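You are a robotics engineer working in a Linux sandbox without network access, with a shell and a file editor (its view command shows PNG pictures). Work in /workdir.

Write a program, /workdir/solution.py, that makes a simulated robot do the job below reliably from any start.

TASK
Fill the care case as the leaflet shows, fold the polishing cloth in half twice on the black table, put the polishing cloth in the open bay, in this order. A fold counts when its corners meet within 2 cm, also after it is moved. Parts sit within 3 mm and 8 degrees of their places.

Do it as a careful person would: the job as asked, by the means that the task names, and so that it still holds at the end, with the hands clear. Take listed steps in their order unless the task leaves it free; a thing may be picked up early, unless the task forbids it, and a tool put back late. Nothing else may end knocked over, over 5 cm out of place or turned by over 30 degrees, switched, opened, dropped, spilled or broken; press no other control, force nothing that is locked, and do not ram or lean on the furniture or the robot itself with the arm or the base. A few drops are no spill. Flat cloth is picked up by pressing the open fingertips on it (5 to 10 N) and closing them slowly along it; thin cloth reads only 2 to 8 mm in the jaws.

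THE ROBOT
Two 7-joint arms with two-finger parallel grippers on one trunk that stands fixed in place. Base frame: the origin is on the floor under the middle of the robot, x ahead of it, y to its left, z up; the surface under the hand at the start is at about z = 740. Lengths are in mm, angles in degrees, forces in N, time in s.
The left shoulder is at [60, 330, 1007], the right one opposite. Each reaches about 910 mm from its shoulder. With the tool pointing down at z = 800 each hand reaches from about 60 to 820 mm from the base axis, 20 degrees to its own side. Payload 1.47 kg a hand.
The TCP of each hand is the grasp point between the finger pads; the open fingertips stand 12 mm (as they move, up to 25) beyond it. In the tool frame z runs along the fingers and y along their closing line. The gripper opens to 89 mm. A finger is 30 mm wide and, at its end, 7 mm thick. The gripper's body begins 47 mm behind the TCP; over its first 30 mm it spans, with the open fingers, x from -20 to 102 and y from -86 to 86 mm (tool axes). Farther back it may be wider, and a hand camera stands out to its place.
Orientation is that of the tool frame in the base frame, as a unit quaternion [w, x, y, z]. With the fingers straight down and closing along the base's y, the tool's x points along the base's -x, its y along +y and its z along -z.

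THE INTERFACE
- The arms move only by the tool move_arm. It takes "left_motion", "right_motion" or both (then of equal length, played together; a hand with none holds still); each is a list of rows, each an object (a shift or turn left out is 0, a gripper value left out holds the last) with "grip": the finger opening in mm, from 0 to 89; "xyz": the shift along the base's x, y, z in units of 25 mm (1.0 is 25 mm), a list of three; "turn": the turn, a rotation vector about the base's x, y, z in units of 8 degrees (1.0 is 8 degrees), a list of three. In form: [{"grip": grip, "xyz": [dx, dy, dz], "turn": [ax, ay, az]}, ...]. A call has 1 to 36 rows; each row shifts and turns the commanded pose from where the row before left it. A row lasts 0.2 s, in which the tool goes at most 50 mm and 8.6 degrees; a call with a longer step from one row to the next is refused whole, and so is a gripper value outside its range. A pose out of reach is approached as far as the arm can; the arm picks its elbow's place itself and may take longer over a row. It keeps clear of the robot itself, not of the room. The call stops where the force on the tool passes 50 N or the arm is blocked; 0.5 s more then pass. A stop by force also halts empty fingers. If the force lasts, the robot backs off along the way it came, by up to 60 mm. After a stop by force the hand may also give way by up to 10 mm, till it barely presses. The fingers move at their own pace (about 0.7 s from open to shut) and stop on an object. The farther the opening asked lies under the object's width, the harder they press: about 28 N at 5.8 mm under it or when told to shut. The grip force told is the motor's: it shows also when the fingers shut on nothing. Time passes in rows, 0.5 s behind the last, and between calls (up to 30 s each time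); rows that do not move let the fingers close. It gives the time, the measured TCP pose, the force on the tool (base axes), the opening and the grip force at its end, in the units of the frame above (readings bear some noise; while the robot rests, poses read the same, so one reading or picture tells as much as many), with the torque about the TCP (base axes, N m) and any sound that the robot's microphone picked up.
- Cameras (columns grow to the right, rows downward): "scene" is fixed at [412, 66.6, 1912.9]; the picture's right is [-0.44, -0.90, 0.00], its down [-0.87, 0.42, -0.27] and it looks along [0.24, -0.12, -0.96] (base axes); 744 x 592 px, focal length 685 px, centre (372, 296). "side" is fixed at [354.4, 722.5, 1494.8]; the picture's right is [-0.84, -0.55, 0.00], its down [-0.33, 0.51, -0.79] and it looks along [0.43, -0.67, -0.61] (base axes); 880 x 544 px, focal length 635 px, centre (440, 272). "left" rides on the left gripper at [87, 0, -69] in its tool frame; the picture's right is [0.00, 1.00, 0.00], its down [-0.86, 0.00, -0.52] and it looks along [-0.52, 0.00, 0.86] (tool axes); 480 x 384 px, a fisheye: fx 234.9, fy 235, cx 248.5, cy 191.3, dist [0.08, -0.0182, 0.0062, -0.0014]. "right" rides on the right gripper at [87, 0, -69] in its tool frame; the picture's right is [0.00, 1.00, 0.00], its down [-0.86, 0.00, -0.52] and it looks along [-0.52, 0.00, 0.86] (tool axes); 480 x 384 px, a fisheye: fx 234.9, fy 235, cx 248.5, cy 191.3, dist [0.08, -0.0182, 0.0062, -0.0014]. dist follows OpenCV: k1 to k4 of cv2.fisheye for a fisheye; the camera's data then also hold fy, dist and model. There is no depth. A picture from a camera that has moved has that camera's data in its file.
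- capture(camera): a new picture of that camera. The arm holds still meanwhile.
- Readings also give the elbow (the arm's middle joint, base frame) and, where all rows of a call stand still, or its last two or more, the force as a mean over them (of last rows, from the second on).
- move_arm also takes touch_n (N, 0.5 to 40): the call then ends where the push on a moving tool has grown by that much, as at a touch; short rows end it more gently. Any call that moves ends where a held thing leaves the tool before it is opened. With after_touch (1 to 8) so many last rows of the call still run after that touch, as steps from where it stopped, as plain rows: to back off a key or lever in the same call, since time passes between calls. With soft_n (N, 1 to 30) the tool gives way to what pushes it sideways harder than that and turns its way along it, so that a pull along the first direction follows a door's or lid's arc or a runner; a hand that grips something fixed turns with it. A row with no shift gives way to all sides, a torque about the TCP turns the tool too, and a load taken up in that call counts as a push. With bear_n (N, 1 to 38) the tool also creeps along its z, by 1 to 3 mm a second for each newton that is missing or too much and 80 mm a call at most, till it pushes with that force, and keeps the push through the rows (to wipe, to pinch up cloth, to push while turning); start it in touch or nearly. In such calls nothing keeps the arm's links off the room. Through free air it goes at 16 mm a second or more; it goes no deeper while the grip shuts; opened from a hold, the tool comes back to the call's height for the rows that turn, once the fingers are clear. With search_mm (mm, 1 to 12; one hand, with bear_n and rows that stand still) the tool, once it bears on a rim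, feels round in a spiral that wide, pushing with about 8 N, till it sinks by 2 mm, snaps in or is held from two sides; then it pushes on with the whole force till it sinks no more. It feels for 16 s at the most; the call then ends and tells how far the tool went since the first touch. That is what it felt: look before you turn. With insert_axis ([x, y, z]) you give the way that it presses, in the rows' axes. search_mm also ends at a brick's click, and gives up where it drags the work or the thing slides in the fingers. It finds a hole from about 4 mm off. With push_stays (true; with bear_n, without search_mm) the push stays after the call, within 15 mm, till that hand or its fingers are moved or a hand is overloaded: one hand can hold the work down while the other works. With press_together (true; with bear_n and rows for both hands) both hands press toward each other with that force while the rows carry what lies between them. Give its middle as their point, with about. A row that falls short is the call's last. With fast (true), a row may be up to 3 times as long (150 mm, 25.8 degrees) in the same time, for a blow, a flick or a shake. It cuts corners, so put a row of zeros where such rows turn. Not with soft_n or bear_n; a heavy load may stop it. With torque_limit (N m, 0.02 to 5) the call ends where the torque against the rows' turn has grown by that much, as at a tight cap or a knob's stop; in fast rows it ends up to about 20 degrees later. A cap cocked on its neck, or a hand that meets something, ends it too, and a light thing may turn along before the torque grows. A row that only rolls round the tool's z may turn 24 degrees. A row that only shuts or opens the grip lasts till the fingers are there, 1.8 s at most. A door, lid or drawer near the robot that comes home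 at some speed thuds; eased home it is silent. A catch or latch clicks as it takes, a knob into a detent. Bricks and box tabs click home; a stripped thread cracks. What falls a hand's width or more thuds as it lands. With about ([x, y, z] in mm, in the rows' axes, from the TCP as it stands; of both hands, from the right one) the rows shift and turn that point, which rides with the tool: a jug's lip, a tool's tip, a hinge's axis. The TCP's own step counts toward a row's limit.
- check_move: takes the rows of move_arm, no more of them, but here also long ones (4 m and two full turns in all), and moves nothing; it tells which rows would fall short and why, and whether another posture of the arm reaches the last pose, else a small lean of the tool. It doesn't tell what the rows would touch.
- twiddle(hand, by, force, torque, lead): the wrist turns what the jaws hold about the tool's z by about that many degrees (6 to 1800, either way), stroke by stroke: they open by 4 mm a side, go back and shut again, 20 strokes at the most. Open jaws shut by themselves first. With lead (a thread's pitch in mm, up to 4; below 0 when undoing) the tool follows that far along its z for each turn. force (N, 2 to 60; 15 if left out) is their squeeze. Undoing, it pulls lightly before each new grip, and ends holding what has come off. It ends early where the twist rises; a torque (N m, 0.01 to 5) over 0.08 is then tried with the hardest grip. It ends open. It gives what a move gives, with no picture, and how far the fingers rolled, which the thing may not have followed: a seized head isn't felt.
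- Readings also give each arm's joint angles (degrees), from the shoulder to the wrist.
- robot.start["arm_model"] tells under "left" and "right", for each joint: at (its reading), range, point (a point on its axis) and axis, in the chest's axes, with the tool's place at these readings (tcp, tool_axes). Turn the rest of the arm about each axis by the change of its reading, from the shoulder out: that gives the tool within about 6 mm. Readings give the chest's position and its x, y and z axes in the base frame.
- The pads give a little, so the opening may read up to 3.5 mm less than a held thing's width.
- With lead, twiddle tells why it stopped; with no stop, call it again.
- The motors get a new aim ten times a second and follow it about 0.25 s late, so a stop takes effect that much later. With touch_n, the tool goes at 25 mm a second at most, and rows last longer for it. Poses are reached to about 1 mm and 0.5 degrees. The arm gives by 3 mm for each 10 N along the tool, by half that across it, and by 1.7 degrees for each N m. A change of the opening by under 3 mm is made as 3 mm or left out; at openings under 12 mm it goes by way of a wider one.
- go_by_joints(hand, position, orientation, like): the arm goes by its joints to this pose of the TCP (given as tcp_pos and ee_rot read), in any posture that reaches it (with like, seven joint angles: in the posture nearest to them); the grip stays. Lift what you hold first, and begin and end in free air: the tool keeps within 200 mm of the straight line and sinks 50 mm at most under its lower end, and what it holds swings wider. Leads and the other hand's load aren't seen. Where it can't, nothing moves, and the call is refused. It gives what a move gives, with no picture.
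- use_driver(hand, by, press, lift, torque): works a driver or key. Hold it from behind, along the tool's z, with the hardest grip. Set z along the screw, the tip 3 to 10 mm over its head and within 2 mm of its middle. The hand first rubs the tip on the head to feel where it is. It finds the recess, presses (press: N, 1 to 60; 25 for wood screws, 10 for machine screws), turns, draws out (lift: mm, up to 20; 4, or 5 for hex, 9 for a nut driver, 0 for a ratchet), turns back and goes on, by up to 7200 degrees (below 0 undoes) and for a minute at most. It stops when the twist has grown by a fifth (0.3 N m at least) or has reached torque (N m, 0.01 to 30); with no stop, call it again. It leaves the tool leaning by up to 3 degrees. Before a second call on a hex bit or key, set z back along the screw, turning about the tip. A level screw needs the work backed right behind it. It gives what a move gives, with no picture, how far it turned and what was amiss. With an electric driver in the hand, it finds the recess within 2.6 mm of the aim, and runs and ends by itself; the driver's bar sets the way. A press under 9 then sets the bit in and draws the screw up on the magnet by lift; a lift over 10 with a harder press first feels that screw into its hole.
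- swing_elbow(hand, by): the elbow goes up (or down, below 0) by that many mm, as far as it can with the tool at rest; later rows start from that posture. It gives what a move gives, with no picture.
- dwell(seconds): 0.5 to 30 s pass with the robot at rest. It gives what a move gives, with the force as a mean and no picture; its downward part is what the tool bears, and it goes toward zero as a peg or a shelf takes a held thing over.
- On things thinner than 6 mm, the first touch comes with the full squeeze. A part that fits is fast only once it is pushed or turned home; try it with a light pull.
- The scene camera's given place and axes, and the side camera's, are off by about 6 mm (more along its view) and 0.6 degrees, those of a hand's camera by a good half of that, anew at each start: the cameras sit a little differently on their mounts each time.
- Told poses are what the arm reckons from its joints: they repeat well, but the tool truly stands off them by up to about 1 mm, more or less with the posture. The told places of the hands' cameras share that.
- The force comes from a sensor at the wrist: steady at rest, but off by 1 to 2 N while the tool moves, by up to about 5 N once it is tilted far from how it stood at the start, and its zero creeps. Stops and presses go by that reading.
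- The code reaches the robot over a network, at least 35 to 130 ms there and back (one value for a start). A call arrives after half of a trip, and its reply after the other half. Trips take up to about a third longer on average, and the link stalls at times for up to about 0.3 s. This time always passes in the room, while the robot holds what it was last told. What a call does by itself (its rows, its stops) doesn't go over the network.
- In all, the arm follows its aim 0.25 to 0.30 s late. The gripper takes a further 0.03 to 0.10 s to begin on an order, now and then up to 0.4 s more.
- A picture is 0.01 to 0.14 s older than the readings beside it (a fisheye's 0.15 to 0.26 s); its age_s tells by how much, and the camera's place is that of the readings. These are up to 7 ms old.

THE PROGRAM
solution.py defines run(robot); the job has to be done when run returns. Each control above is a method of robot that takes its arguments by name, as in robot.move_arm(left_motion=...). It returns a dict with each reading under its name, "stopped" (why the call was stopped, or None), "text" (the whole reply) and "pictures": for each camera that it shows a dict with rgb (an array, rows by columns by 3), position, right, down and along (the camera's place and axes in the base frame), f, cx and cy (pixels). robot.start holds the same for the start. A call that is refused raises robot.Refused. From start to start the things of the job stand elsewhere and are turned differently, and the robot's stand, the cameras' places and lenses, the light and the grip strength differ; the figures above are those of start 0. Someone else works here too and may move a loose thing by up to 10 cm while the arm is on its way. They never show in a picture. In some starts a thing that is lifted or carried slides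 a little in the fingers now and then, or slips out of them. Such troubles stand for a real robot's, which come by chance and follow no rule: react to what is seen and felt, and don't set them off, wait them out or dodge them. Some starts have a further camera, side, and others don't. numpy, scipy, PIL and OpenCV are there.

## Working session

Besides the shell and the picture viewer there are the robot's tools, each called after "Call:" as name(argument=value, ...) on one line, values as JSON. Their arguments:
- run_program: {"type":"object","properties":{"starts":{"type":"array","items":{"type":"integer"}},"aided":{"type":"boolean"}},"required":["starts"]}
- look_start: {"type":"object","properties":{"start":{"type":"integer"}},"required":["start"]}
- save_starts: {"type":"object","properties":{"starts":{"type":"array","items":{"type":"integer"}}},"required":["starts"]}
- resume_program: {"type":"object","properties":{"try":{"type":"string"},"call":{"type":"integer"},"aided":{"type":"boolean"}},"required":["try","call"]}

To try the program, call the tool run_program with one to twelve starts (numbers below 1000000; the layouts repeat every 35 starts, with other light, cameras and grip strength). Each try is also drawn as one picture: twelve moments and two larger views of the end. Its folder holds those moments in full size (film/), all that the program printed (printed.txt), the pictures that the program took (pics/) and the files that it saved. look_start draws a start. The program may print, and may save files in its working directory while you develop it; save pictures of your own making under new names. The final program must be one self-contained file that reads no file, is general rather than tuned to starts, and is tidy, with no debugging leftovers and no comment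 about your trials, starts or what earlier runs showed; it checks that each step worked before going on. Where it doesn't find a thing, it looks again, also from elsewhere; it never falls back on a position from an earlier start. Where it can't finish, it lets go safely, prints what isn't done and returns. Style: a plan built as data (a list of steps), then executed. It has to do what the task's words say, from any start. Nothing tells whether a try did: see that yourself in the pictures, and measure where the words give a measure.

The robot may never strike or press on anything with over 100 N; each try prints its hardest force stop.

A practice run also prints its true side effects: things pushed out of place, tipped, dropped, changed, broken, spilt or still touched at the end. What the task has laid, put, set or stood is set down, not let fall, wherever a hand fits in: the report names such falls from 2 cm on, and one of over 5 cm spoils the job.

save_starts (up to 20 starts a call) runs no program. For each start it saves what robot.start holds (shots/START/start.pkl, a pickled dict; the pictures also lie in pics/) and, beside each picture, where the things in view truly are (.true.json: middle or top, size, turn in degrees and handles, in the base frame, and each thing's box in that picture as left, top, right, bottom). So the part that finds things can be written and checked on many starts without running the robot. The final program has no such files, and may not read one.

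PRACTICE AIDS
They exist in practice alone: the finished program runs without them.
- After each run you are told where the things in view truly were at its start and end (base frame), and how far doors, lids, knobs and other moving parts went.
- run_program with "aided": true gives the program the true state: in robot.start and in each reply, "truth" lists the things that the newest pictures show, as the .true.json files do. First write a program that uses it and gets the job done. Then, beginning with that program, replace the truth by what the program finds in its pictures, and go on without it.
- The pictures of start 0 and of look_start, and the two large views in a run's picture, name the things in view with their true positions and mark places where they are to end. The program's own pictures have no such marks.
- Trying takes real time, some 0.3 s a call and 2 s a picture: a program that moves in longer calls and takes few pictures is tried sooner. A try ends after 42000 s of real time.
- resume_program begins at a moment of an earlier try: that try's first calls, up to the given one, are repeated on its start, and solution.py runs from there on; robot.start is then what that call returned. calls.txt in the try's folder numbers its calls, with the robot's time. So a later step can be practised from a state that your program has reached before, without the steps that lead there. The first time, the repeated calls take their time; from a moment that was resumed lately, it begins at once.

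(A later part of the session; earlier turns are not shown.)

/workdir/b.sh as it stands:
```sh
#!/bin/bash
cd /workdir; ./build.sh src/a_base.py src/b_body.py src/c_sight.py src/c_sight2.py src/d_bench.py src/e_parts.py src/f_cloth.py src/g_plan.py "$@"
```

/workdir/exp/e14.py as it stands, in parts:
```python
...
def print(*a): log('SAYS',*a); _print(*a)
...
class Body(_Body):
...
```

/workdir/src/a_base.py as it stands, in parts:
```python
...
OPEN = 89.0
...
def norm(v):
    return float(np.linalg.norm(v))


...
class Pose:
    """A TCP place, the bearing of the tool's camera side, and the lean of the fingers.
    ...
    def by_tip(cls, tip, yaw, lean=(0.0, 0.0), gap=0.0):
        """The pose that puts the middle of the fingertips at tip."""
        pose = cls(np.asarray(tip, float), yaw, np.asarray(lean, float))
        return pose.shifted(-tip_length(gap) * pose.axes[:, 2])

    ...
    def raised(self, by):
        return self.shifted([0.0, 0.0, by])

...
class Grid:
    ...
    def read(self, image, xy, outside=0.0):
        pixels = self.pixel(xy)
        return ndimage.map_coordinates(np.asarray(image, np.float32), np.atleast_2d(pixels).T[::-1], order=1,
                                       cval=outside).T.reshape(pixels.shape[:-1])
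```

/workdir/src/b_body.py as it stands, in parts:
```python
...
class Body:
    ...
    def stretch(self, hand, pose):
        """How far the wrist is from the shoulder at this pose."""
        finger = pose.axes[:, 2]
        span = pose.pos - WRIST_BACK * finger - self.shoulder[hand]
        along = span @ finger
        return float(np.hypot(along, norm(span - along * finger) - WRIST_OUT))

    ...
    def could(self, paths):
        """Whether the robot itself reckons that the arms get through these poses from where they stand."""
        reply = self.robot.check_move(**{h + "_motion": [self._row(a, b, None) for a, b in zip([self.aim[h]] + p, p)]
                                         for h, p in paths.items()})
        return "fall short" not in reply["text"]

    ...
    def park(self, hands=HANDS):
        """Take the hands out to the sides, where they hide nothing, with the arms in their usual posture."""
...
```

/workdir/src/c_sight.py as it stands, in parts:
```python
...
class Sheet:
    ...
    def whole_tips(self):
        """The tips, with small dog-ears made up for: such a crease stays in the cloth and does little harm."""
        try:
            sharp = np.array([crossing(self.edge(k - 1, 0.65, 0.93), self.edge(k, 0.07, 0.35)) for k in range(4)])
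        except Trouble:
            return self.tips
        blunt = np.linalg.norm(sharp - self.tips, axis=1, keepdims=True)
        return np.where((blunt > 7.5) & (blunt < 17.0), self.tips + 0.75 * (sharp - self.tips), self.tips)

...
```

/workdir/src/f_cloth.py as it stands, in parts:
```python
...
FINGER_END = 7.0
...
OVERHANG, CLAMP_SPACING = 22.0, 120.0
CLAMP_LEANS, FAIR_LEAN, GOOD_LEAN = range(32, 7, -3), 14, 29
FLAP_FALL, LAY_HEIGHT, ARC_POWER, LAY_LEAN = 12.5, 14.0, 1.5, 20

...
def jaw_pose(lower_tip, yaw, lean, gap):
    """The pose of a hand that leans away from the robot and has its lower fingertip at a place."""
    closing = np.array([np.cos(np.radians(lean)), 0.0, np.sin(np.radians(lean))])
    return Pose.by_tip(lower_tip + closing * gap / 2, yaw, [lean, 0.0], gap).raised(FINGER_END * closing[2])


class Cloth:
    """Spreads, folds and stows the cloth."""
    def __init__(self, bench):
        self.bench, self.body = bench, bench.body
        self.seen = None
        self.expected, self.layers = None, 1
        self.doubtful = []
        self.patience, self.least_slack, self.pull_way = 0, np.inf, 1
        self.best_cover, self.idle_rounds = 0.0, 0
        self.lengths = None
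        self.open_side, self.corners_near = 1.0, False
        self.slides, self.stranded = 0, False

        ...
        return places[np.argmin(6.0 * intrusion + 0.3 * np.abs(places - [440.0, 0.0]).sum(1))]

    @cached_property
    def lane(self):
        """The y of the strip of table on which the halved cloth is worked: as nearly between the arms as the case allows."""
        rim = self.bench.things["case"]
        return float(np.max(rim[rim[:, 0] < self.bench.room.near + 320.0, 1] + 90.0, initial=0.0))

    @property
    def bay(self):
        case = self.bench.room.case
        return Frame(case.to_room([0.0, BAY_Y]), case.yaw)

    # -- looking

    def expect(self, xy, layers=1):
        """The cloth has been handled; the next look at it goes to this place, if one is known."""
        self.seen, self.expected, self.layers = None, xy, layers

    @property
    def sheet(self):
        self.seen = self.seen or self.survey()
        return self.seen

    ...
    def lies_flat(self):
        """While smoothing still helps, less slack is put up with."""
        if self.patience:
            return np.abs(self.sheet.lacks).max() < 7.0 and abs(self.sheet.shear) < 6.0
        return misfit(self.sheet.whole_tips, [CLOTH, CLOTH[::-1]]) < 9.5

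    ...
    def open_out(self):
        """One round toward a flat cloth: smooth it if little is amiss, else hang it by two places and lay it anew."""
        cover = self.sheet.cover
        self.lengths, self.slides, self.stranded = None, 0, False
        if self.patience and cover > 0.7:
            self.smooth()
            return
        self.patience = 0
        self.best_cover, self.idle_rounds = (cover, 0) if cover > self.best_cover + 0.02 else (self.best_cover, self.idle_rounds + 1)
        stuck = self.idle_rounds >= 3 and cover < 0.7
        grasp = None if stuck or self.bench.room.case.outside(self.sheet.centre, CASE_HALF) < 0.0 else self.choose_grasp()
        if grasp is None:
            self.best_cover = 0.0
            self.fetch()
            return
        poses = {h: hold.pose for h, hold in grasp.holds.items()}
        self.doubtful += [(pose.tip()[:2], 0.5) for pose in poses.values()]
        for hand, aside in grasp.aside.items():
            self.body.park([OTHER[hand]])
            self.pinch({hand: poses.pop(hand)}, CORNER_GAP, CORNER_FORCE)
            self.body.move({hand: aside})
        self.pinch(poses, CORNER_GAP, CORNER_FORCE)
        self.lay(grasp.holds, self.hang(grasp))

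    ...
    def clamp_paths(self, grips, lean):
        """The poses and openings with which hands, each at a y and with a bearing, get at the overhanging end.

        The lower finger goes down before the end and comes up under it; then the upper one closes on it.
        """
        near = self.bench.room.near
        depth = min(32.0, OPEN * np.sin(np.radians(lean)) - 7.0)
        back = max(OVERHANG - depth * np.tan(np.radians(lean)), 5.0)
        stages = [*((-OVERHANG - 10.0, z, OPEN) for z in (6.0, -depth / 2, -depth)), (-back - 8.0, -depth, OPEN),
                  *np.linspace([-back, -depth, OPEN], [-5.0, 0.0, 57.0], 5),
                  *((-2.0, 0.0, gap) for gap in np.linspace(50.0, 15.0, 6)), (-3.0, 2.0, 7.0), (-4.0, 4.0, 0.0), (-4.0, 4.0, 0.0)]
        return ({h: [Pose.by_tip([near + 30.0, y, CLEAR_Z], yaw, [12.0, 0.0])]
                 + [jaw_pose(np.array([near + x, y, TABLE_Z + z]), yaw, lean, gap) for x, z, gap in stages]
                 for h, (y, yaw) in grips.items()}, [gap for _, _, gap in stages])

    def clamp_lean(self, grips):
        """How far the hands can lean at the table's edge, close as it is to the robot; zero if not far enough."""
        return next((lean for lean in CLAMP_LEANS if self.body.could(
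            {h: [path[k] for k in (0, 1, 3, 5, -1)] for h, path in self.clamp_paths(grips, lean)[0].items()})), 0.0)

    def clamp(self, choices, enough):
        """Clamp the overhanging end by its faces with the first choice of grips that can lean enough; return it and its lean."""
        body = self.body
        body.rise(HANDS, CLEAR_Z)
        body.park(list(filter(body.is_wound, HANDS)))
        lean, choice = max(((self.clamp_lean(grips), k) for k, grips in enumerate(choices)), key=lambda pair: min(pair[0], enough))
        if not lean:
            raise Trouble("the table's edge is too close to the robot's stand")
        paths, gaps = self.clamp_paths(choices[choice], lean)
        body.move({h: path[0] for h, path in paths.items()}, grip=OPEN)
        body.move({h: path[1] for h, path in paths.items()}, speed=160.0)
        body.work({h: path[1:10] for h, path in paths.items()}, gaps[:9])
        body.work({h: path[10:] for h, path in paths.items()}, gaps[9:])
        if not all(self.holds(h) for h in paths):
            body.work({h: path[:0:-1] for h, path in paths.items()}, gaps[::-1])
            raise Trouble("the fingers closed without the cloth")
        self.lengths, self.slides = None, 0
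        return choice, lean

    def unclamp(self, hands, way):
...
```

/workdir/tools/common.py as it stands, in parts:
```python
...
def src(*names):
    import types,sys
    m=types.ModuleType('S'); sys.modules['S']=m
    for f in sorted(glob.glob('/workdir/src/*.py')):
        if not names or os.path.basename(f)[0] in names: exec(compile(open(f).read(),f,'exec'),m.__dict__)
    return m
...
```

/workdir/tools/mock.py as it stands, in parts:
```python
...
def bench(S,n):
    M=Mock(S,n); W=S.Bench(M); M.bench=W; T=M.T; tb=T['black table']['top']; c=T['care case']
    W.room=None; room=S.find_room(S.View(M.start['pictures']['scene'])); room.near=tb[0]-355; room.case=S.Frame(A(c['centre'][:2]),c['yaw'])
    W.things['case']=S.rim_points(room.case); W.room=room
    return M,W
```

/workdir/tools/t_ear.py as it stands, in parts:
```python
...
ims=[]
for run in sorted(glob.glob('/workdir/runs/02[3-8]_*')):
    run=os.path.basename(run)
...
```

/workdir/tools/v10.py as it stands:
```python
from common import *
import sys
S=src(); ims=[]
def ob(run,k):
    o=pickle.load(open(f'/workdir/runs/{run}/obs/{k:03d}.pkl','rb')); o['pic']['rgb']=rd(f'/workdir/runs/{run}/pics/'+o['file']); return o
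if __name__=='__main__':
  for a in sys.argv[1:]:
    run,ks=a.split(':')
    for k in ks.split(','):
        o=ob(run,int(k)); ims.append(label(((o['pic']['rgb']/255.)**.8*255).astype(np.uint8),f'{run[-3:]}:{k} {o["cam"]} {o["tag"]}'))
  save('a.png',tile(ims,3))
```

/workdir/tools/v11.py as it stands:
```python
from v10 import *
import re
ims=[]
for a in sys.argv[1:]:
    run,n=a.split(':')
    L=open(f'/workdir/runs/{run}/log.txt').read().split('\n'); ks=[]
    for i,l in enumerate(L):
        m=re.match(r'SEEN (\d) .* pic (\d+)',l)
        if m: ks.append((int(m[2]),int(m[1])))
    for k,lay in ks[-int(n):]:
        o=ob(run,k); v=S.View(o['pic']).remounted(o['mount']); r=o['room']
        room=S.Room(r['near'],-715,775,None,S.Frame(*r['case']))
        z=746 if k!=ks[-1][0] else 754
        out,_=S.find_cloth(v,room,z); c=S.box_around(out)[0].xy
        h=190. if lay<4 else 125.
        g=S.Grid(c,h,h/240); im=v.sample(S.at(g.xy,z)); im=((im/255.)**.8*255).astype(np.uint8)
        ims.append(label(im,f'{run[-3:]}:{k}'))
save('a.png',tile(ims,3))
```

```bash
cd /workdir/tools; grep -h -m2 "SEEN" ../runs/024_start164/log.txt ../runs/025_start195/log.txt | cut -c1-200; sed -i -e "s/02\[3-8\]_/02[3-5]_/" -e "s/m=re.match(r'SEEN 1 .* D -?\\\\d+ (\[\\\\d.\]+) pic (\\\\d+)',l)/m=re.match(r'SEEN 1 .*? ([01]\\\\.\\\\d+) .*pic (\\\\d+)',l)/" t_ear.py; grep -n "re.match" t_ear.py; python t_ear.py; sed -n 1,200p ../src/a_base.py | sed -n 1,60p
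```

```text
SEEN [14, 256, 125, 252] D -8 0.26 true [116, 137, 201, 138, 245, 91] open 0.25 top 800.0 t436 r1243
SEEN [172, 137, 274, 174] D -10 0.31 true [97, 238, 168, 260, 294, 167] open 0.33 top 786.0 t496 r1785
SEEN [8, 272, 106, 271] D 3 0.26 true [102, 173, 201, 155, 267, 85] open 0.26 top 796.0 t633 r1875
SEEN [274, 288, 268, 283] D -25 0.85 true [293, 269, 279, 275, 406, 383] open 0.85 top 770.0 t692 r2306
13:        m=re.match(r'SEEN 1 .*? ([01]\.\d+) .*pic (\d+)',l)
"""Fill the record care case, fold the polishing cloth twice and lay it in the open bay.

Lengths are in mm, angles in degrees, forces in N; places are in the robot's base frame.
"""
import copy
import itertools
from collections.abc import Callable
from dataclasses import dataclass, field, replace
from functools import cached_property, partial

import cv2
import numpy as np
from scipy import ndimage
from scipy.optimize import least_squares
from scipy.spatial import KDTree
from scipy.spatial.transform import Rotation

HANDS = ("left", "right")
OTHER = {"left": "right", "right": "left"}
SIDE = {"left": 1.0, "right": -1.0}
OPEN = 89.0


class Trouble(Exception):
    """A step did not work; the message says what was seen or felt."""


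# ---------------------------------------------------------------- geometry

def norm(v):
    return float(np.linalg.norm(v))


def unit(v):
    return np.asarray(v, float) / max(norm(v), 1e-9)


def heading(degrees):
    return np.array([np.cos(np.radians(degrees)), np.sin(np.radians(degrees))])


def bearing(v):
    return float(np.degrees(np.arctan2(v[1], v[0])))


def wrap(degrees, period=360.0):
    return (degrees + period / 2) % period - period / 2


def across(v):
    return np.array([-v[1], v[0]])


def at(xy, z):
    """Points of the plane, raised to the height z."""
    xy = np.asarray(xy, float)[..., :2]
    return np.concatenate([xy, np.broadcast_to(z, xy.shape[:-1])[..., None]], -1)


def tip_length(gap):
```

```bash
cd /workdir/tools; sed -i -e "13s/.*/        m=re.match(r'SEEN .*? D -?\\\\d+ ([01]\\\\.\\\\d+) ',l)\n        if l.startswith('  pic'): pk=l.split()[1]\n        if m: m=[0,m[1],pk]/" t_ear.py; sed -n 11,17p t_ear.py; python t_ear.py
```

```text
        if l.startswith('SMOOTHED'): acts+='s'
        if l.startswith('OPEN SIDE'): seq.append('FOLD')
        m=re.match(r'SEEN .*? D -?\d+ ([01]\.\d+) ',l)
        if l.startswith('  pic'): pk=l.split()[1]
        if m: m=[0,m[1],pk]
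        if m and float(m[1])>0.88:
            o=ob(run,int(m[2])); v=S.View(o['pic']).remounted(o['mount']); r=o.get('room') or dict(near=195,case=(np.array([600,-900.]),0.))
024_start143 Hs:ok s:ok s:ok sH:53[1:5,7/4] s:ok s:ok
024_start145 H:51[0:11,11/13] s:52[0:5,7/7] s:ok
024_start147 HHHHHHs:53[0:4,9/9] s:54[0:0,10/10] s:55[3:8,8/6] s:ok
024_start150 H:52[0:7,8/9] s:ok s:ok s:ok
024_start152 HHsss:46[3:7,8/5] s:47[3:8,8/6] s:ok
024_start157 HHHHH:55[0:7,9/6] s:ok
024_start158 HH:45[2:11,11/12] s:ok
024_start164 HHHs:47[3:13,15/44] s:48[3:13,13/43] s:49[3:12,12/42] s:50[3:11,10/42] s:51[3:10,11/40] sHs:54[3:12,12/21] s:55[3:12,12/20] s:56[3:12,12/21] s:57[3:12,12/20] s:58[3:12,12/21] sH:60[0:11,11/22] s:61[0:10,11/16] s:62[0:9,9/16] s:63[0:10,9/15] sH:65[0:10,10/16] s:66[0:9,10/14] s:67[2:10,11/19] s:68[0:9,9/14] sH:69[2:17,17/25] :70[2:14,13/21] s:71[2:11,12/13] s:72[2:14,15/19] s:73[2:12,14/13]
024_start167 H:47[2:1,10/14] :ok s:ok s:ok
024_start169 HH:49[2:9,9/6] s:ok s:51[2:5,7/3] s:ok
025_start169 HHHs:50[2:11,11/9] s:ok s:ok s:ok s:ok sHsss:59[3:9,9/7] s:ok FOLD
025_start170 HHHHHH:56[0:3,8/4] s:ok FOLD
025_start173 HHHs:44[2:2,8/97] s:45[2:1,19/98] sH:47[2:1,8/8] s:ok s:49[2:4,7/8] s:ok s:ok s:ok FOLD
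025_start177 Hss:61[0:12,12/12] s:62[0:9,8/8] sHssssH:69[2:13,12/25] s:70[2:10,15/15] s:71[2:8,8/6] FOLD
025_start178 H:ok s:46[3:7,7/3] s:ok FOLD
025_start181 H:38[3:9,10/5] s:39[3:8,8/4] s:ok s:ok FOLD
025_start183 H:51[0:7,7/6] s:ok s:ok FOLD
025_start190 HHs:44[1:7,7/4] s:ok s:ok s:ok FOLD
```

```bash
cd /workdir; for s in 248 226 223; do echo == $s; n=$(grep -n "^OVERHANGS" runs/028_start$s/log.txt | head -1 | cut -d: -f1); tail -n +$((n+1)) runs/028_start$s/log.txt | head -32 | grep -v -E "clamp |rise|park|look_from|pic " | sed -E 's/ J\[[^]]*\]//g' | cut -c1-220 | head -16; grep "OPEN SIDE" runs/028_start$s/log.txt; done; cd tools; python v11.py 028_start248:9 028_start226:9 >/dev/null; python - <<'E'
import cv2
a=cv2.imread('/workdir/view/a.png'); cv2.imwrite('/workdir/view/a.png',cv2.resize(a,None,fx=.6,fy=.6,interpolation=cv2.INTER_AREA))
E
```

```text
== 248
OVERHANGS [[-22, 84], [273, 79], [277, -80], [-26, -73]] near 291.1
LEAN 14 ['left', 'right']
LEAN 32 ['right']
  [1066.5 r3599] work l [308.1,142.5,767.3] y90 l14 F[-0.2,-1.1,0.1] g56.8 r [309.7,20.4,767.6] y-90 l14 F[0.1,0.1,0.1] g57.1 
  [1069.2 r3630] work l [283.0,139.8,770.8] y90 l15 F[2.0,-1.8,7.1] g6.4 r [282.3,20.5,767.7] y-90 l14 F[0.3,0.6,2.2] g3.5 
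CLAMP (0, 14) {'left': ([142, 90], 6.4), 'right': ([22, -90], 3.5)}
  [1070.4 r3646] quarter l [273.2,141.5,770.0] y90 l14 F[0.1,-2.3,0.3] g6.1 r [274.7,20.4,769.5] y-90 l14 F[0.5,1.1,0.1] g3.5 
  [1073.6 r3689] quarter l [403.5,141.6,898.7] y90 l3 F[-0.2,-0.9,-0.2] g6.1 r [405.4,20.4,897.5] y-90 l3 F[0.0,0.9,-0.2] g3.5 
FAR [[538.3, 154.8], [532.0, -10.8]] [405, 22, 875]
  [1077.2 r3740] quarter l [512.8,132.0,778.7] y87 l19 F[0.2,1.5,5.6] g6.1 r [505.3,10.7,776.5] y-94 l20 F[-0.8,1.7,2.5] g3.2 
DID fold the cloth again t1082 r3777
  [1097.2 r3803] approach r [477.5,73.8,782.1] y-51 l0 F[0.1,-0.2,-0.5] g88.7 
  [1098.2 r3807] approach r [477.0,74.0,761.1] y-51 l0 F[0.0,0.1,0.2] g88.7 
  [1105.8 r3884] slide r [407.8,108.2,755.5] y-220 l0 F[0.1,0.7,4.1] g89.6 
SLID (4,)
OPEN SIDE -1.0
== 226
OVERHANGS [[-18, 86], [278, 73], [276, -84], [-20, -72]] near 340.8
LEAN 32 ['left', 'right']
LEAN 32 ['right']
  [636.9 r2512] work l [348.6,67.8,777.2] y90 l32 F[-1.0,0.2,0.4] g57.2 r [348.3,-53.3,775.5] y-90 l32 F[-0.3,1.1,1.5] g56.9 
  [639.3 r2548] work l [324.4,67.6,768.9] y90 l32 F[-0.2,0.1,2.8] g2.9 r [325.1,-52.5,768.3] y-90 l32 F[1.0,1.3,5.4] g2.9 
CLAMP (0, 32) {'left': ([67, 90], 2.9), 'right': ([-53, -90], 2.9)}
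  [640.7 r2576] quarter l [307.4,67.7,770.9] y90 l20 F[-1.0,0.2,0.1] g2.5 r [306.9,-53.6,769.4] y-90 l20 F[0.1,0.7,0.7] g2.9 
  [643.9 r2635] quarter l [438.6,67.5,898.6] y90 l3 F[-0.9,0.1,0.2] g2.5 r [438.1,-52.9,897.1] y-90 l3 F[0.0,-0.4,0.3] g2.9 
FAR [[589.0, 73.9], [585.3, -82.4]] [439, -53, 874]
  [647.5 r2699] quarter l [565.8,55.7,777.5] y88 l20 F[-1.5,-0.6,0.8] g2.5 r [561.6,-63.2,775.7] y-92 l20 F[-0.4,0.2,2.6] g2.9 
DID fold the cloth again t652 r2733
  [666.3 r2768] approach r [524.9,-11.2,781.6] y-52 l0 F[-0.3,-0.4,0.7] g88.6 
  [667.3 r2773] approach r [525.5,-11.8,760.4] y-52 l0 F[0.0,-0.1,0.8] g88.6 
  [668.3 r2780] trim r [524.2,-8.4,761.7] y-52 l0 F[-0.2,-0.1,0.7] g88.6 
  [669.3 r2787] trim r [523.8,-10.0,760.6] y-52 l0 F[0.0,-0.5,0.2] g88.6 
  [676.9 r2871] slide r [454.0,1.2,756.0] y-220 l0 F[0.0,0.6,4.5] g89.3 
OPEN SIDE -1.0
== 223
OVERHANGS [[-19, 83], [278, 77], [278, -81], [-19, -76]] near 341.4
LEAN 32 ['left', 'right']
LEAN 32 ['right']
  [702.1 r2816] work l [348.7,63.9,777.5] y90 l32 F[-0.4,-0.1,-0.2] g56.8 r [349.3,-56.7,776.3] y-90 l32 F[0.0,-0.6,0.2] g56.3 
  [704.5 r2838] work l [324.1,64.3,769.3] y90 l32 F[0.2,-0.3,1.4] g2.9 r [324.8,-56.4,767.8] y-90 l32 F[1.0,-0.8,0.7] g2.9 
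CLAMP (0, 32) {'left': ([63, 90], 2.9), 'right': ([-57, -90], 2.9)}
  [706.0 r2858] quarter l [307.1,63.7,771.4] y90 l20 F[-0.4,0.0,0.1] g2.9 r [308.6,-56.7,770.0] y-90 l20 F[0.3,-1.3,0.4] g2.9 
  [709.4 r2899] quarter l [438.7,64.1,900.3] y90 l3 F[-0.4,0.0,-0.2] g2.9 r [440.0,-56.4,898.3] y-90 l3 F[0.7,-0.7,0.4] g2.9 
FAR [[588.9, 80.7], [589.3, -79.0]] [441, -57, 875]
  [712.8 r2940] quarter l [564.4,60.5,779.0] y90 l20 F[0.1,-0.6,1.7] g2.9 r [568.3,-59.0,779.2] y-90 l19 F[1.9,-0.5,6.0] g2.9 
DID fold the cloth again t718 r2977
  [732.3 r3012] approach r [521.8,-0.8,781.6] y-45 l0 F[0.7,-0.8,0.3] g88.9 
  [733.3 r3017] approach r [522.0,-0.6,761.2] y-45 l0 F[0.5,-0.8,0.5] g88.9 
  [740.9 r3118] slide r [455.7,-0.0,756.1] y-220 l0 F[0.9,-0.9,4.5] g89.1 
SLID (4,)
OPEN SIDE -1.0
```

View /workdir/view/a.png

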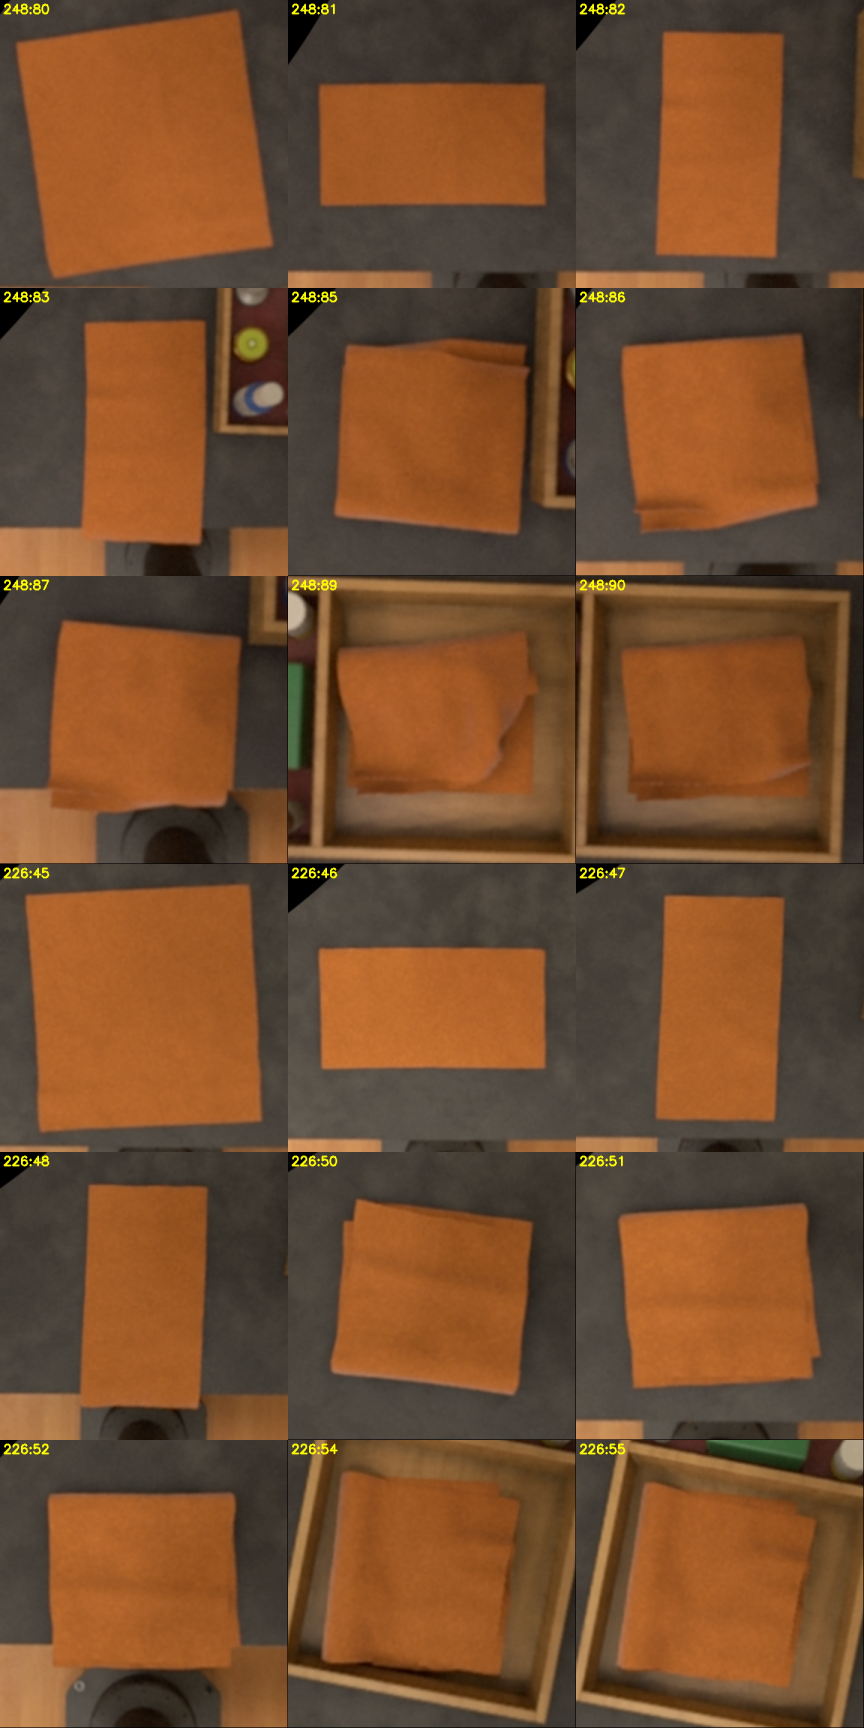

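```bash
cd /workdir; for r in runs/02[4-8]_*; do s=${r##*start}; [ -f $r/log.txt ] && l=$(grep -m1 "^LEAN.*left" $r/log.txt) && c=$(grep -m1 "^CLAMP" $r/log.txt) && o=$(grep -m1 "^OVERHANGS" $r/log.txt) && echo "$s L$((s%35)) ${l:0:8} $c $o" | tr -d "'" | sed -e 's/OVERHANGS//; s/, /,/g; s/left/l/; s/right/r/'; done | cut -c1-170; cd tools; python - <<'E'
from mock import *
S=src()
for n in range(35):
    M,W=bench(S,n); C=S.Cloth(W); near=W.room.near
    if near<300:
        o=[]
        for lean in (14,20,26,32):
            p=C.clamp_paths({'left':(C.lane+60,90.)},lean)[0]['left']
            o.append(round(min(W.body.stretch('left',q) for q in p)))
        print(n,round(near),round(C.lane),o)
E
```

```text
140 L0 LEAN 32. CLAMP (0,32.0) {l: ([58,90],2.9),r: ([-62,-90],2.9)} [[-16,64,26],[-15,66,27],[286,73,6],[286,74,1]]  [[-21,71],[296,76],[299,-68],[-20,-75]] true [[-20,6
143 L3 LEAN 0.0 CLAMP (1,32.0) {r: ([123,90],2.7)} [[-17,79,33],[264,90,3],[268,87,1],[-20,76,18]]  [[-24,81],[274,82],[279,-74],[-21,-76]] true [[-21,83,1],[270,87,3],[2
145 L5 LEAN 32. CLAMP (0,32.0) {l: ([60,90],3.2),r: ([-60,-90],2.9)} [[-14,76,25],[270,78,2],[274,75,1],[-10,77,16]]  [[-23,80],[277,84],[282,-73],[-20,-79]] true [[-15,7
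147 L7 LEAN 32. CLAMP (0,32.0) {l: ([62,90],3.1),r: ([-58,-90],2.8)} [[-15,80,26],[265,70,16],[275,74,5],[-12,79,18]]  [[-17,81],[282,75],[277,-79],[-17,-76]] true [[-14,
149 L9 LEAN 32. CLAMP (0,32.0) {l: ([88,90],2.9),r: ([-32,-90],2.9)} [[287,75,1],[282,70,18],[-17,64,30],[-16,64,26]]  [[-24,70],[292,77],[296,-71],[-22,-74]] true [[293,
150 L10 LEAN 32. CLAMP (0,32.0) {l: ([96,90],3.5),r: ([-24,-90],2.8)} [[-14,77,26],[269,78,5],[272,75,4],[-12,77,19]]  [[-21,81],[276,80],[280,-76],[-15,-78]] true [[-16,
152 L12 LEAN 32. CLAMP (0,32.0) {l: ([58,90],2.7),r: ([-62,-90],2.7)} [[-14,74,29],[267,81,3],[268,77,1],[-13,73,24]]  [[-19,78],[278,79],[277,-76],[-17,-81]] true [[-18,
157 L17 LEAN 32. CLAMP (0,32.0) {l: ([89,90],2.7),r: ([-31,-90],2.7)} [[286,78,5],[288,76,1],[-15,69,26],[-16,69,29]]  [[-23,74],[292,81],[300,-67],[-22,-74]] true [[292,
158 L18 LEAN 32. CLAMP (0,32.0) {l: ([61,90],2.9),r: ([-59,-90],2.9)} [[-13,71,25],[-15,69,29],[287,77,3],[288,79,2]]  [[-25,73],[292,80],[300,-66],[-20,-72]] true [[-18,
167 L27 LEAN 32. CLAMP (0,32.0) {l: ([60,90],2.8),r: ([-60,-90],2.8)} [[270,79,1],[-13,75,24],[-16,76,30],[265,78,5]]  [[-23,79],[272,82],[278,-74],[-21,-79]] true [[274,
170 L30 LEAN 32  CLAMP (0,32) {l: ([56,90],3.2),r: ([-64,-90],2.3)} [[291,71,1],[286,76,9],[-13,64,26],[-12,64,22]]  [[-22,70],[297,76],[299,-69],[-19,-79]] true [[296,69
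172 L32 LEAN 32  CLAMP (0,32) {l: ([65,90],2.9),r: ([-55,-90],2.9)} [[268,-82,3],[-17,-72,29],[-17,-73,26],[265,-79,1]]  [[-18,85],[280,74],[275,-84],[-20,-74]] true [[27
173 L33 LEAN 32  CLAMP (0,32) {l: ([65,90],2.9),r: ([-55,-90],2.9)} [[-15,-70,24],[267,-79,1],[269,-80,3],[-15,-70,26]]  [[-16,83],[279,75],[277,-81],[-21,-74]] true [[-2
177 L2 LEAN 32  CLAMP (0,32) {l: ([59,90],2.7),r: ([-61,-90],2.4)} [[-14,69,24],[-13,68,24],[289,72,3],[289,73,1]]  [[-19,73],[299,74],[300,-72],[-17,-74]] true [[-18,71,
178 L3 LEAN 14  CLAMP (1,32) {r: ([38,90],2.7)} [[266,-83,6],[-18,-69,31],[-21,-68,24],[264,-80,3]]  [[-23,86],[273,78],[276,-79],[-24,-72]] true [[276,-78,6],[-21,-71,-3
181 L6 LEAN 32  CLAMP (0,32) {l: ([66,90],2.9),r: ([-54,-90],2.9)} [[270,-84,10],[-13,-72,26],[-12,-71,23],[270,-83,2]]  [[-17,84],[279,72],[278,-86],[-19,-73]] true [[27
183 L8 LEAN 32  CLAMP (0,32) {l: ([78,90],2.9),r: ([-42,-90],2.9)} [[268,-81,6],[-16,-65,28],[-17,-64,27],[266,-78,1]]  [[-21,88],[276,75],[277,-82],[-22,-69]] true [[278
190 L15 LEAN 32  CLAMP (0,32) {l: ([64,90],2.9),r: ([-56,-90],2.9)} [[269,-79,3],[-14,-72,25],[-13,-70,22],[268,-76,1]]  [[-15,83],[279,75],[277,-83],[-19,-74]] true [[27
205 L30 LEAN 32  CLAMP (0,32) {l: ([58,90],2.7),r: ([-62,-90],3.1)}  [[-20,73],[298,73],[299,-71],[-18,-76]] near 341.4
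206 L31 LEAN 32  CLAMP (0,32) {l: ([64,90],2.9),r: ([-56,-90],2.9)}  [[-18,82],[279,74],[275,-82],[-22,-75]] near 391.8
207 L32 LEAN 32  CLAMP (0,32) {l: ([66,90],2.5),r: ([-54,-90],2.9)}  [[-17,85],[281,73],[275,-85],[-19,-73]] near 390.7
208 L33 LEAN 32  CLAMP (0,32) {l: ([72,90],2.4),r: ([-48,-90],2.9)}  [[-18,90],[278,68],[268,-88],[-24,-66]] near 341.4
209 L34 LEAN 32  CLAMP (0,32) {l: ([63,90],3.0),r: ([-57,-90],3.0)}  [[-19,83],[277,75],[276,-83],[-21,-76]] near 441.1
211 L1 LEAN 32  CLAMP (0,32) {l: ([66,90],2.7),r: ([-54,-90],2.7)}  [[-20,84],[276,75],[280,-81],[-21,-72]] near 391.1
212 L2 LEAN 32  CLAMP (0,32) {l: ([65,90],2.6),r: ([-55,-90],2.6)}  [[-19,84],[279,73],[275,-84],[-20,-75]] near 443.4
213 L3 LEAN 14  CLAMP (1,32) {r: ([40,90],2.4)}  [[-21,88],[276,76],[274,-84],[-26,-70]] near 291.9
214 L4 LEAN 32  CLAMP (0,32) {l: ([63,90],2.8),r: ([-57,-90],2.8)}  [[-18,82],[279,75],[279,-81],[-20,-76]] near 292.3
215 L5 LEAN 32  CLAMP (0,32) {l: ([65,90],2.9),r: ([-55,-90],2.9)}  [[-18,84],[274,77],[277,-74],[-19,-74]] near 291.0
216 L6 LEAN 32  CLAMP (0,32) {l: ([66,90],2.8),r: ([-54,-90],2.8)}  [[-19,85],[278,73],[276,-85],[-21,-73]] near 340.2
217 L7 LEAN 32  CLAMP (0,32) {l: ([59,90],2.9),r: ([-61,-90],3.2)}  [[-20,78],[278,82],[278,-76],[-15,-80]] near 391.9
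218 L8 LEAN 32  CLAMP (0,32) {l: ([73,90],2.9),r: ([-47,-90],2.9)}  [[-21,86],[277,78],[280,-80],[-24,-73]] near 391.0
220 L10 LEAN 32  CLAMP (0,32) {l: ([95,90],2.8),r: ([-25,-90],2.8)}  [[-23,75],[295,76],[297,-70],[-17,-74]] near 441.5
221 L11 LEAN 32  CLAMP (0,32) {l: ([64,90],2.3),r: ([-56,-90],2.7)}  [[-14,83],[275,76],[277,-79],[-21,-75]] near 291.4
223 L13 LEAN 32  CLAMP (0,32) {l: ([63,90],2.9),r: ([-57,-90],2.9)}  [[-19,83],[278,77],[278,-81],[-19,-76]] near 341.4
224 L14 LEAN 32  CLAMP (0,32) {l: ([63,90],2.9),r: ([-57,-90],2.9)}  [[-17,82],[279,76],[279,-82],[-19,-76]] near 341.4
225 L15 LEAN 32  CLAMP (0,32) {l: ([57,90],2.6),r: ([-63,-90],2.6)}  [[-21,76],[274,81],[278,-74],[-20,-81]] near 441.0
226 L16 LEAN 32  CLAMP (0,32) {l: ([67,90],2.9),r: ([-53,-90],2.9)}  [[-18,86],[278,73],[276,-84],[-20,-72]] near 340.8
227 L17 LEAN 32  CLAMP (0,32) {l: ([96,90],2.3),r: ([-24,-90],2.7)}  [[-22,84],[273,78],[277,-78],[-27,-71]] near 391.1
248 L3 LEAN 14  CLAMP (0,14) {l: ([142,90],6.4),r: ([22,-90],3.5)}  [[-22,84],[273,79],[277,-80],[-26,-73]] near 291.1
3 295 76 [180, 165, 153, 145]
4 295 0 [241, 229, 219, 213]
5 295 0 [241, 229, 219, 212]
11 295 0 [241, 229, 219, 213]
20 295 0 [241, 229, 219, 212]
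22 295 0 [241, 229, 219, 212]
24 295 0 [241, 229, 219, 212]
29 195 0 [202, 197, 195, 195]
```

```bash
cd /workdir; sed -n 60,125p src/a_base.py
python - <<'E'
p='src/f_cloth.py'; s=open(p).read()
def rep(a,b):
    global s
    assert s.count(a)==1,a
    s=s.replace(a,b)
rep("CLAMP_LEANS, FAIR_LEAN, GOOD_LEAN = range(32, 7, -3), 14, 29\n","CLAMP_LEANS = [(ahead, aside) for ahead in range(32, 7, -3) for aside in (0, 7, 12)]\nFAIR_LEAN, GOOD_LEAN = 20, 29\n")
rep('''    closing = np.array([np.cos(np.radians(lean)), 0.0, np.sin(np.radians(lean))])
    return Pose.by_tip(lower_tip + closing * gap / 2, yaw, [lean, 0.0], gap).raised(FINGER_END * closing[2])''','''    closing = np.array([np.cos(np.radians(lean[0])), 0.0, np.sin(np.radians(lean[0]))])
    return Pose.by_tip(lower_tip + closing * gap / 2, yaw, lean, gap).raised(FINGER_END * closing[2] + lean[1] / 8.0)''')
rep('''        depth = min(32.0, OPEN * np.sin(np.radians(lean)) - 7.0)
        back = max(OVERHANG - depth * np.tan(np.radians(lean)), 5.0)''','''        depth = min(32.0, OPEN * np.sin(np.radians(lean[0])) - 7.0)
        back = max(OVERHANG - depth * np.tan(np.radians(lean[0])), 5.0)''')
rep('''        """How far the hands can lean at the table's edge, close as it is to the robot; zero if not far enough."""''','''        """How far the hands can lean ahead at the table's edge, close as it is to the robot; zero if not far enough.

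        A lean to the left as well takes the left wrist away from its shoulder.
        """''')
rep("self.clamp_paths(grips, lean)[0].items()})), 0.0)","self.clamp_paths(grips, lean)[0].items()})), (0, 0))")
rep("key=lambda pair: min(pair[0], enough))\n        if not lean:","key=lambda pair: min(pair[0][0], enough))\n        if not any(lean):")
rep("        return choice, lean\n","        return choice, lean[0]\n")
# dog-ears
rep('''        """While smoothing still helps, less slack is put up with."""
''','''        """While smoothing still helps, less slack is put up with; a dog-ear only once it has outlasted many rounds."""
        if self.sheet.has_dog_ear and self.eared_rounds < 12:
            return False
''')
rep("        self.best_cover, self.idle_rounds = 0.0, 0\n","        self.best_cover, self.idle_rounds, self.eared_rounds = 0.0, 0, 0\n")
rep("        self.lengths, self.slides, self.stranded = None, 0, False\n","        self.lengths, self.slides, self.stranded = None, 0, False\n        self.eared_rounds += cover > 0.9 and self.sheet.has_dog_ear\n")
open(p,'w').write(s)
p='src/c_sight.py'; s=open(p).read()
rep('''        """The tips, with small dog-ears made up for: such a crease stays in the cloth and does little harm."""''','''        """The tips, with small dog-ears made up for."""''')
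rep('''    @property
    def lacks(self):''','''    @property
    def has_dog_ear(self):
        """Whether a corner is turned in so far that it would not meet the others."""
        return np.linalg.norm(self.whole_tips - self.tips, axis=1).max() > 8.0

    @property
    def lacks(self):''')
open(p,'w').write(s)
E
cat > exp/p4.py <<'E'
def run(robot):
    B=Body(robot); B.park(); near=291.
    class R: pass
    C=Cloth.__new__(Cloth); C.body=B; C.bench=R(); C.bench.room=R(); C.bench.room.near=near
    for y in (76.,84.,90.):
        g={'left':(y+60,90.),'right':(y-60,-90.)}
        print(y,C.clamp_lean(g),[l for l in CLAMP_LEANS[:12] if B.could({h:[p[k] for k in (0,1,3,5,-1)] for h,p in C.clamp_paths(g,l)[0].items()})])
E
./b.sh exp/p4.py
```

```text
def tip_length(gap):
    """How far the fingertips stand beyond the TCP; they swing on a 55 mm link."""
    return -30.0 + float(np.sqrt(55.0 ** 2 - (gap / 2 - 9.0) ** 2))


@dataclass(frozen=True)
class Pose:
    """A TCP place, the bearing of the tool's camera side, and the lean of the fingers.

    The lean is a level vector: the way the fingers point, as long as their angle to the plumb line.
    """
    pos: np.ndarray
    yaw: float
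    lean: np.ndarray = field(default_factory=lambda: np.zeros(2))

    @property
    def rot(self):
        upright = Rotation.from_euler("xz", [180.0, self.yaw], degrees=True)
        return Rotation.from_rotvec([self.lean[1], -self.lean[0], 0.0], degrees=True) * upright

    @property
    def axes(self):
        return self.rot.as_matrix()

    @classmethod
    def of(cls, pos, rot, yaw_near):
        finger = rot.apply([0.0, 0.0, 1.0])
        lean = unit(finger[:2]) * np.degrees(np.arccos(np.clip(-finger[2], -1, 1)))
        upright = Rotation.from_rotvec([-lean[1], lean[0], 0.0], degrees=True) * rot
        yaw = yaw_near + wrap(bearing(upright.apply([1.0, 0.0, 0.0])) - yaw_near)
        return cls(np.array(pos, float), yaw, lean)

    @classmethod
    def by_tip(cls, tip, yaw, lean=(0.0, 0.0), gap=0.0):
        """The pose that puts the middle of the fingertips at tip."""
        pose = cls(np.asarray(tip, float), yaw, np.asarray(lean, float))
        return pose.shifted(-tip_length(gap) * pose.axes[:, 2])

    def tip(self, gap=0.0):
        return self.pos + tip_length(gap) * self.axes[:, 2]

    def shifted(self, by):
        return replace(self, pos=self.pos + by)

    def raised(self, by):
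        return self.shifted([0.0, 0.0, by])

    def at_height(self, z):
        return replace(self, pos=at(self.pos, z))

    def toward(self, other, share):
        return Pose(self.pos + share * (other.pos - self.pos), self.yaw + share * (other.yaw - self.yaw),
                    self.lean + share * (other.lean - self.lean))


class View:
    """One picture with its camera."""

    def __init__(self, picture):
        self.rgb = np.asarray(picture["rgb"])
        self.pos = np.array(picture["position"], float)
        axes = np.array([picture[k] for k in ("right", "down", "along")], float).T
        self.axes = Rotation.from_matrix(axes).as_matrix()
        self.focal = np.array([picture["f"], picture.get("fy", picture["f"])], float)
        self.centre = np.array([picture["cx"], picture["cy"]], float)
        self.dist = np.array(picture["dist"], float) if picture.get("model") == "fisheye" else None
```

Call:
run_program(starts=[3], aided=true)

```text
start 3: the program ran to its end; ended at 11 s after 77 calls; force stops 0; side effects: none; picture: runs/029_start3/film.png
truly, at the start (base frame, mm): care case middle [523.0, -184.0, 760.0], turned -2.0 degrees; groove wash bottle middle [438.0, 592.0, 789.0], turned -61.0 degrees; stylus drops vial middle [383.0, 299.0, 770.0], turned -146.0 degrees; bubble level middle [541.0, 310.0, 756.0], turned -108.0 degrees; singles adapter middle [752.0, 386.0, 759.0], turned 17.0 degrees; tip putty pot middle [669.0, 584.0, 760.0], turned -111.0 degrees; groove brush middle [492.0, 412.0, 759.0], turned 31.0 degrees; polishing cloth middle [500.0, 155.0, 756.0], its own corners [[479.0, 266.0, 741.0], [499.0, 169.0, 741.0], [604.0, 48.0, 741.0], [392.0, 105.0, 741.0]], 30% lying open; black table top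 [650.0, 80.0, 740.0], turned -90.0 degrees; open bay top [521.0, -244.0, 748.0], turned -2.0 degrees; care kit leaflet middle [801.0, 107.0, 873.0], turned -101.0 degrees
truly, at the end (base frame, mm): care case middle [523.0, -184.0, 760.0], turned -2.0 degrees; groove wash bottle middle [438.0, 592.0, 789.0], turned -61.0 degrees; stylus drops vial middle [383.0, 299.0, 770.0], turned -146.0 degrees; bubble level middle [541.0, 310.0, 756.0], turned -108.0 degrees; singles adapter middle [752.0, 386.0, 759.0], turned 17.0 degrees; tip putty pot middle [669.0, 584.0, 760.0], turned -111.0 degrees; groove brush middle [492.0, 412.0, 759.0], turned 31.0 degrees; polishing cloth middle [500.0, 155.0, 756.0], its own corners [[479.0, 266.0, 741.0], [499.0, 169.0, 741.0], [604.0, 48.0, 741.0], [392.0, 105.0, 741.0]], 30% lying open; black table top [650.0, 80.0, 740.0], turned -90.0 degrees; open bay top [521.0, -244.0, 748.0], turned -2.0 degrees
76.0 (23, 12) [(23, 12)]
84.0 (23, 12) [(23, 12)]
90.0 (20, 12) []
```

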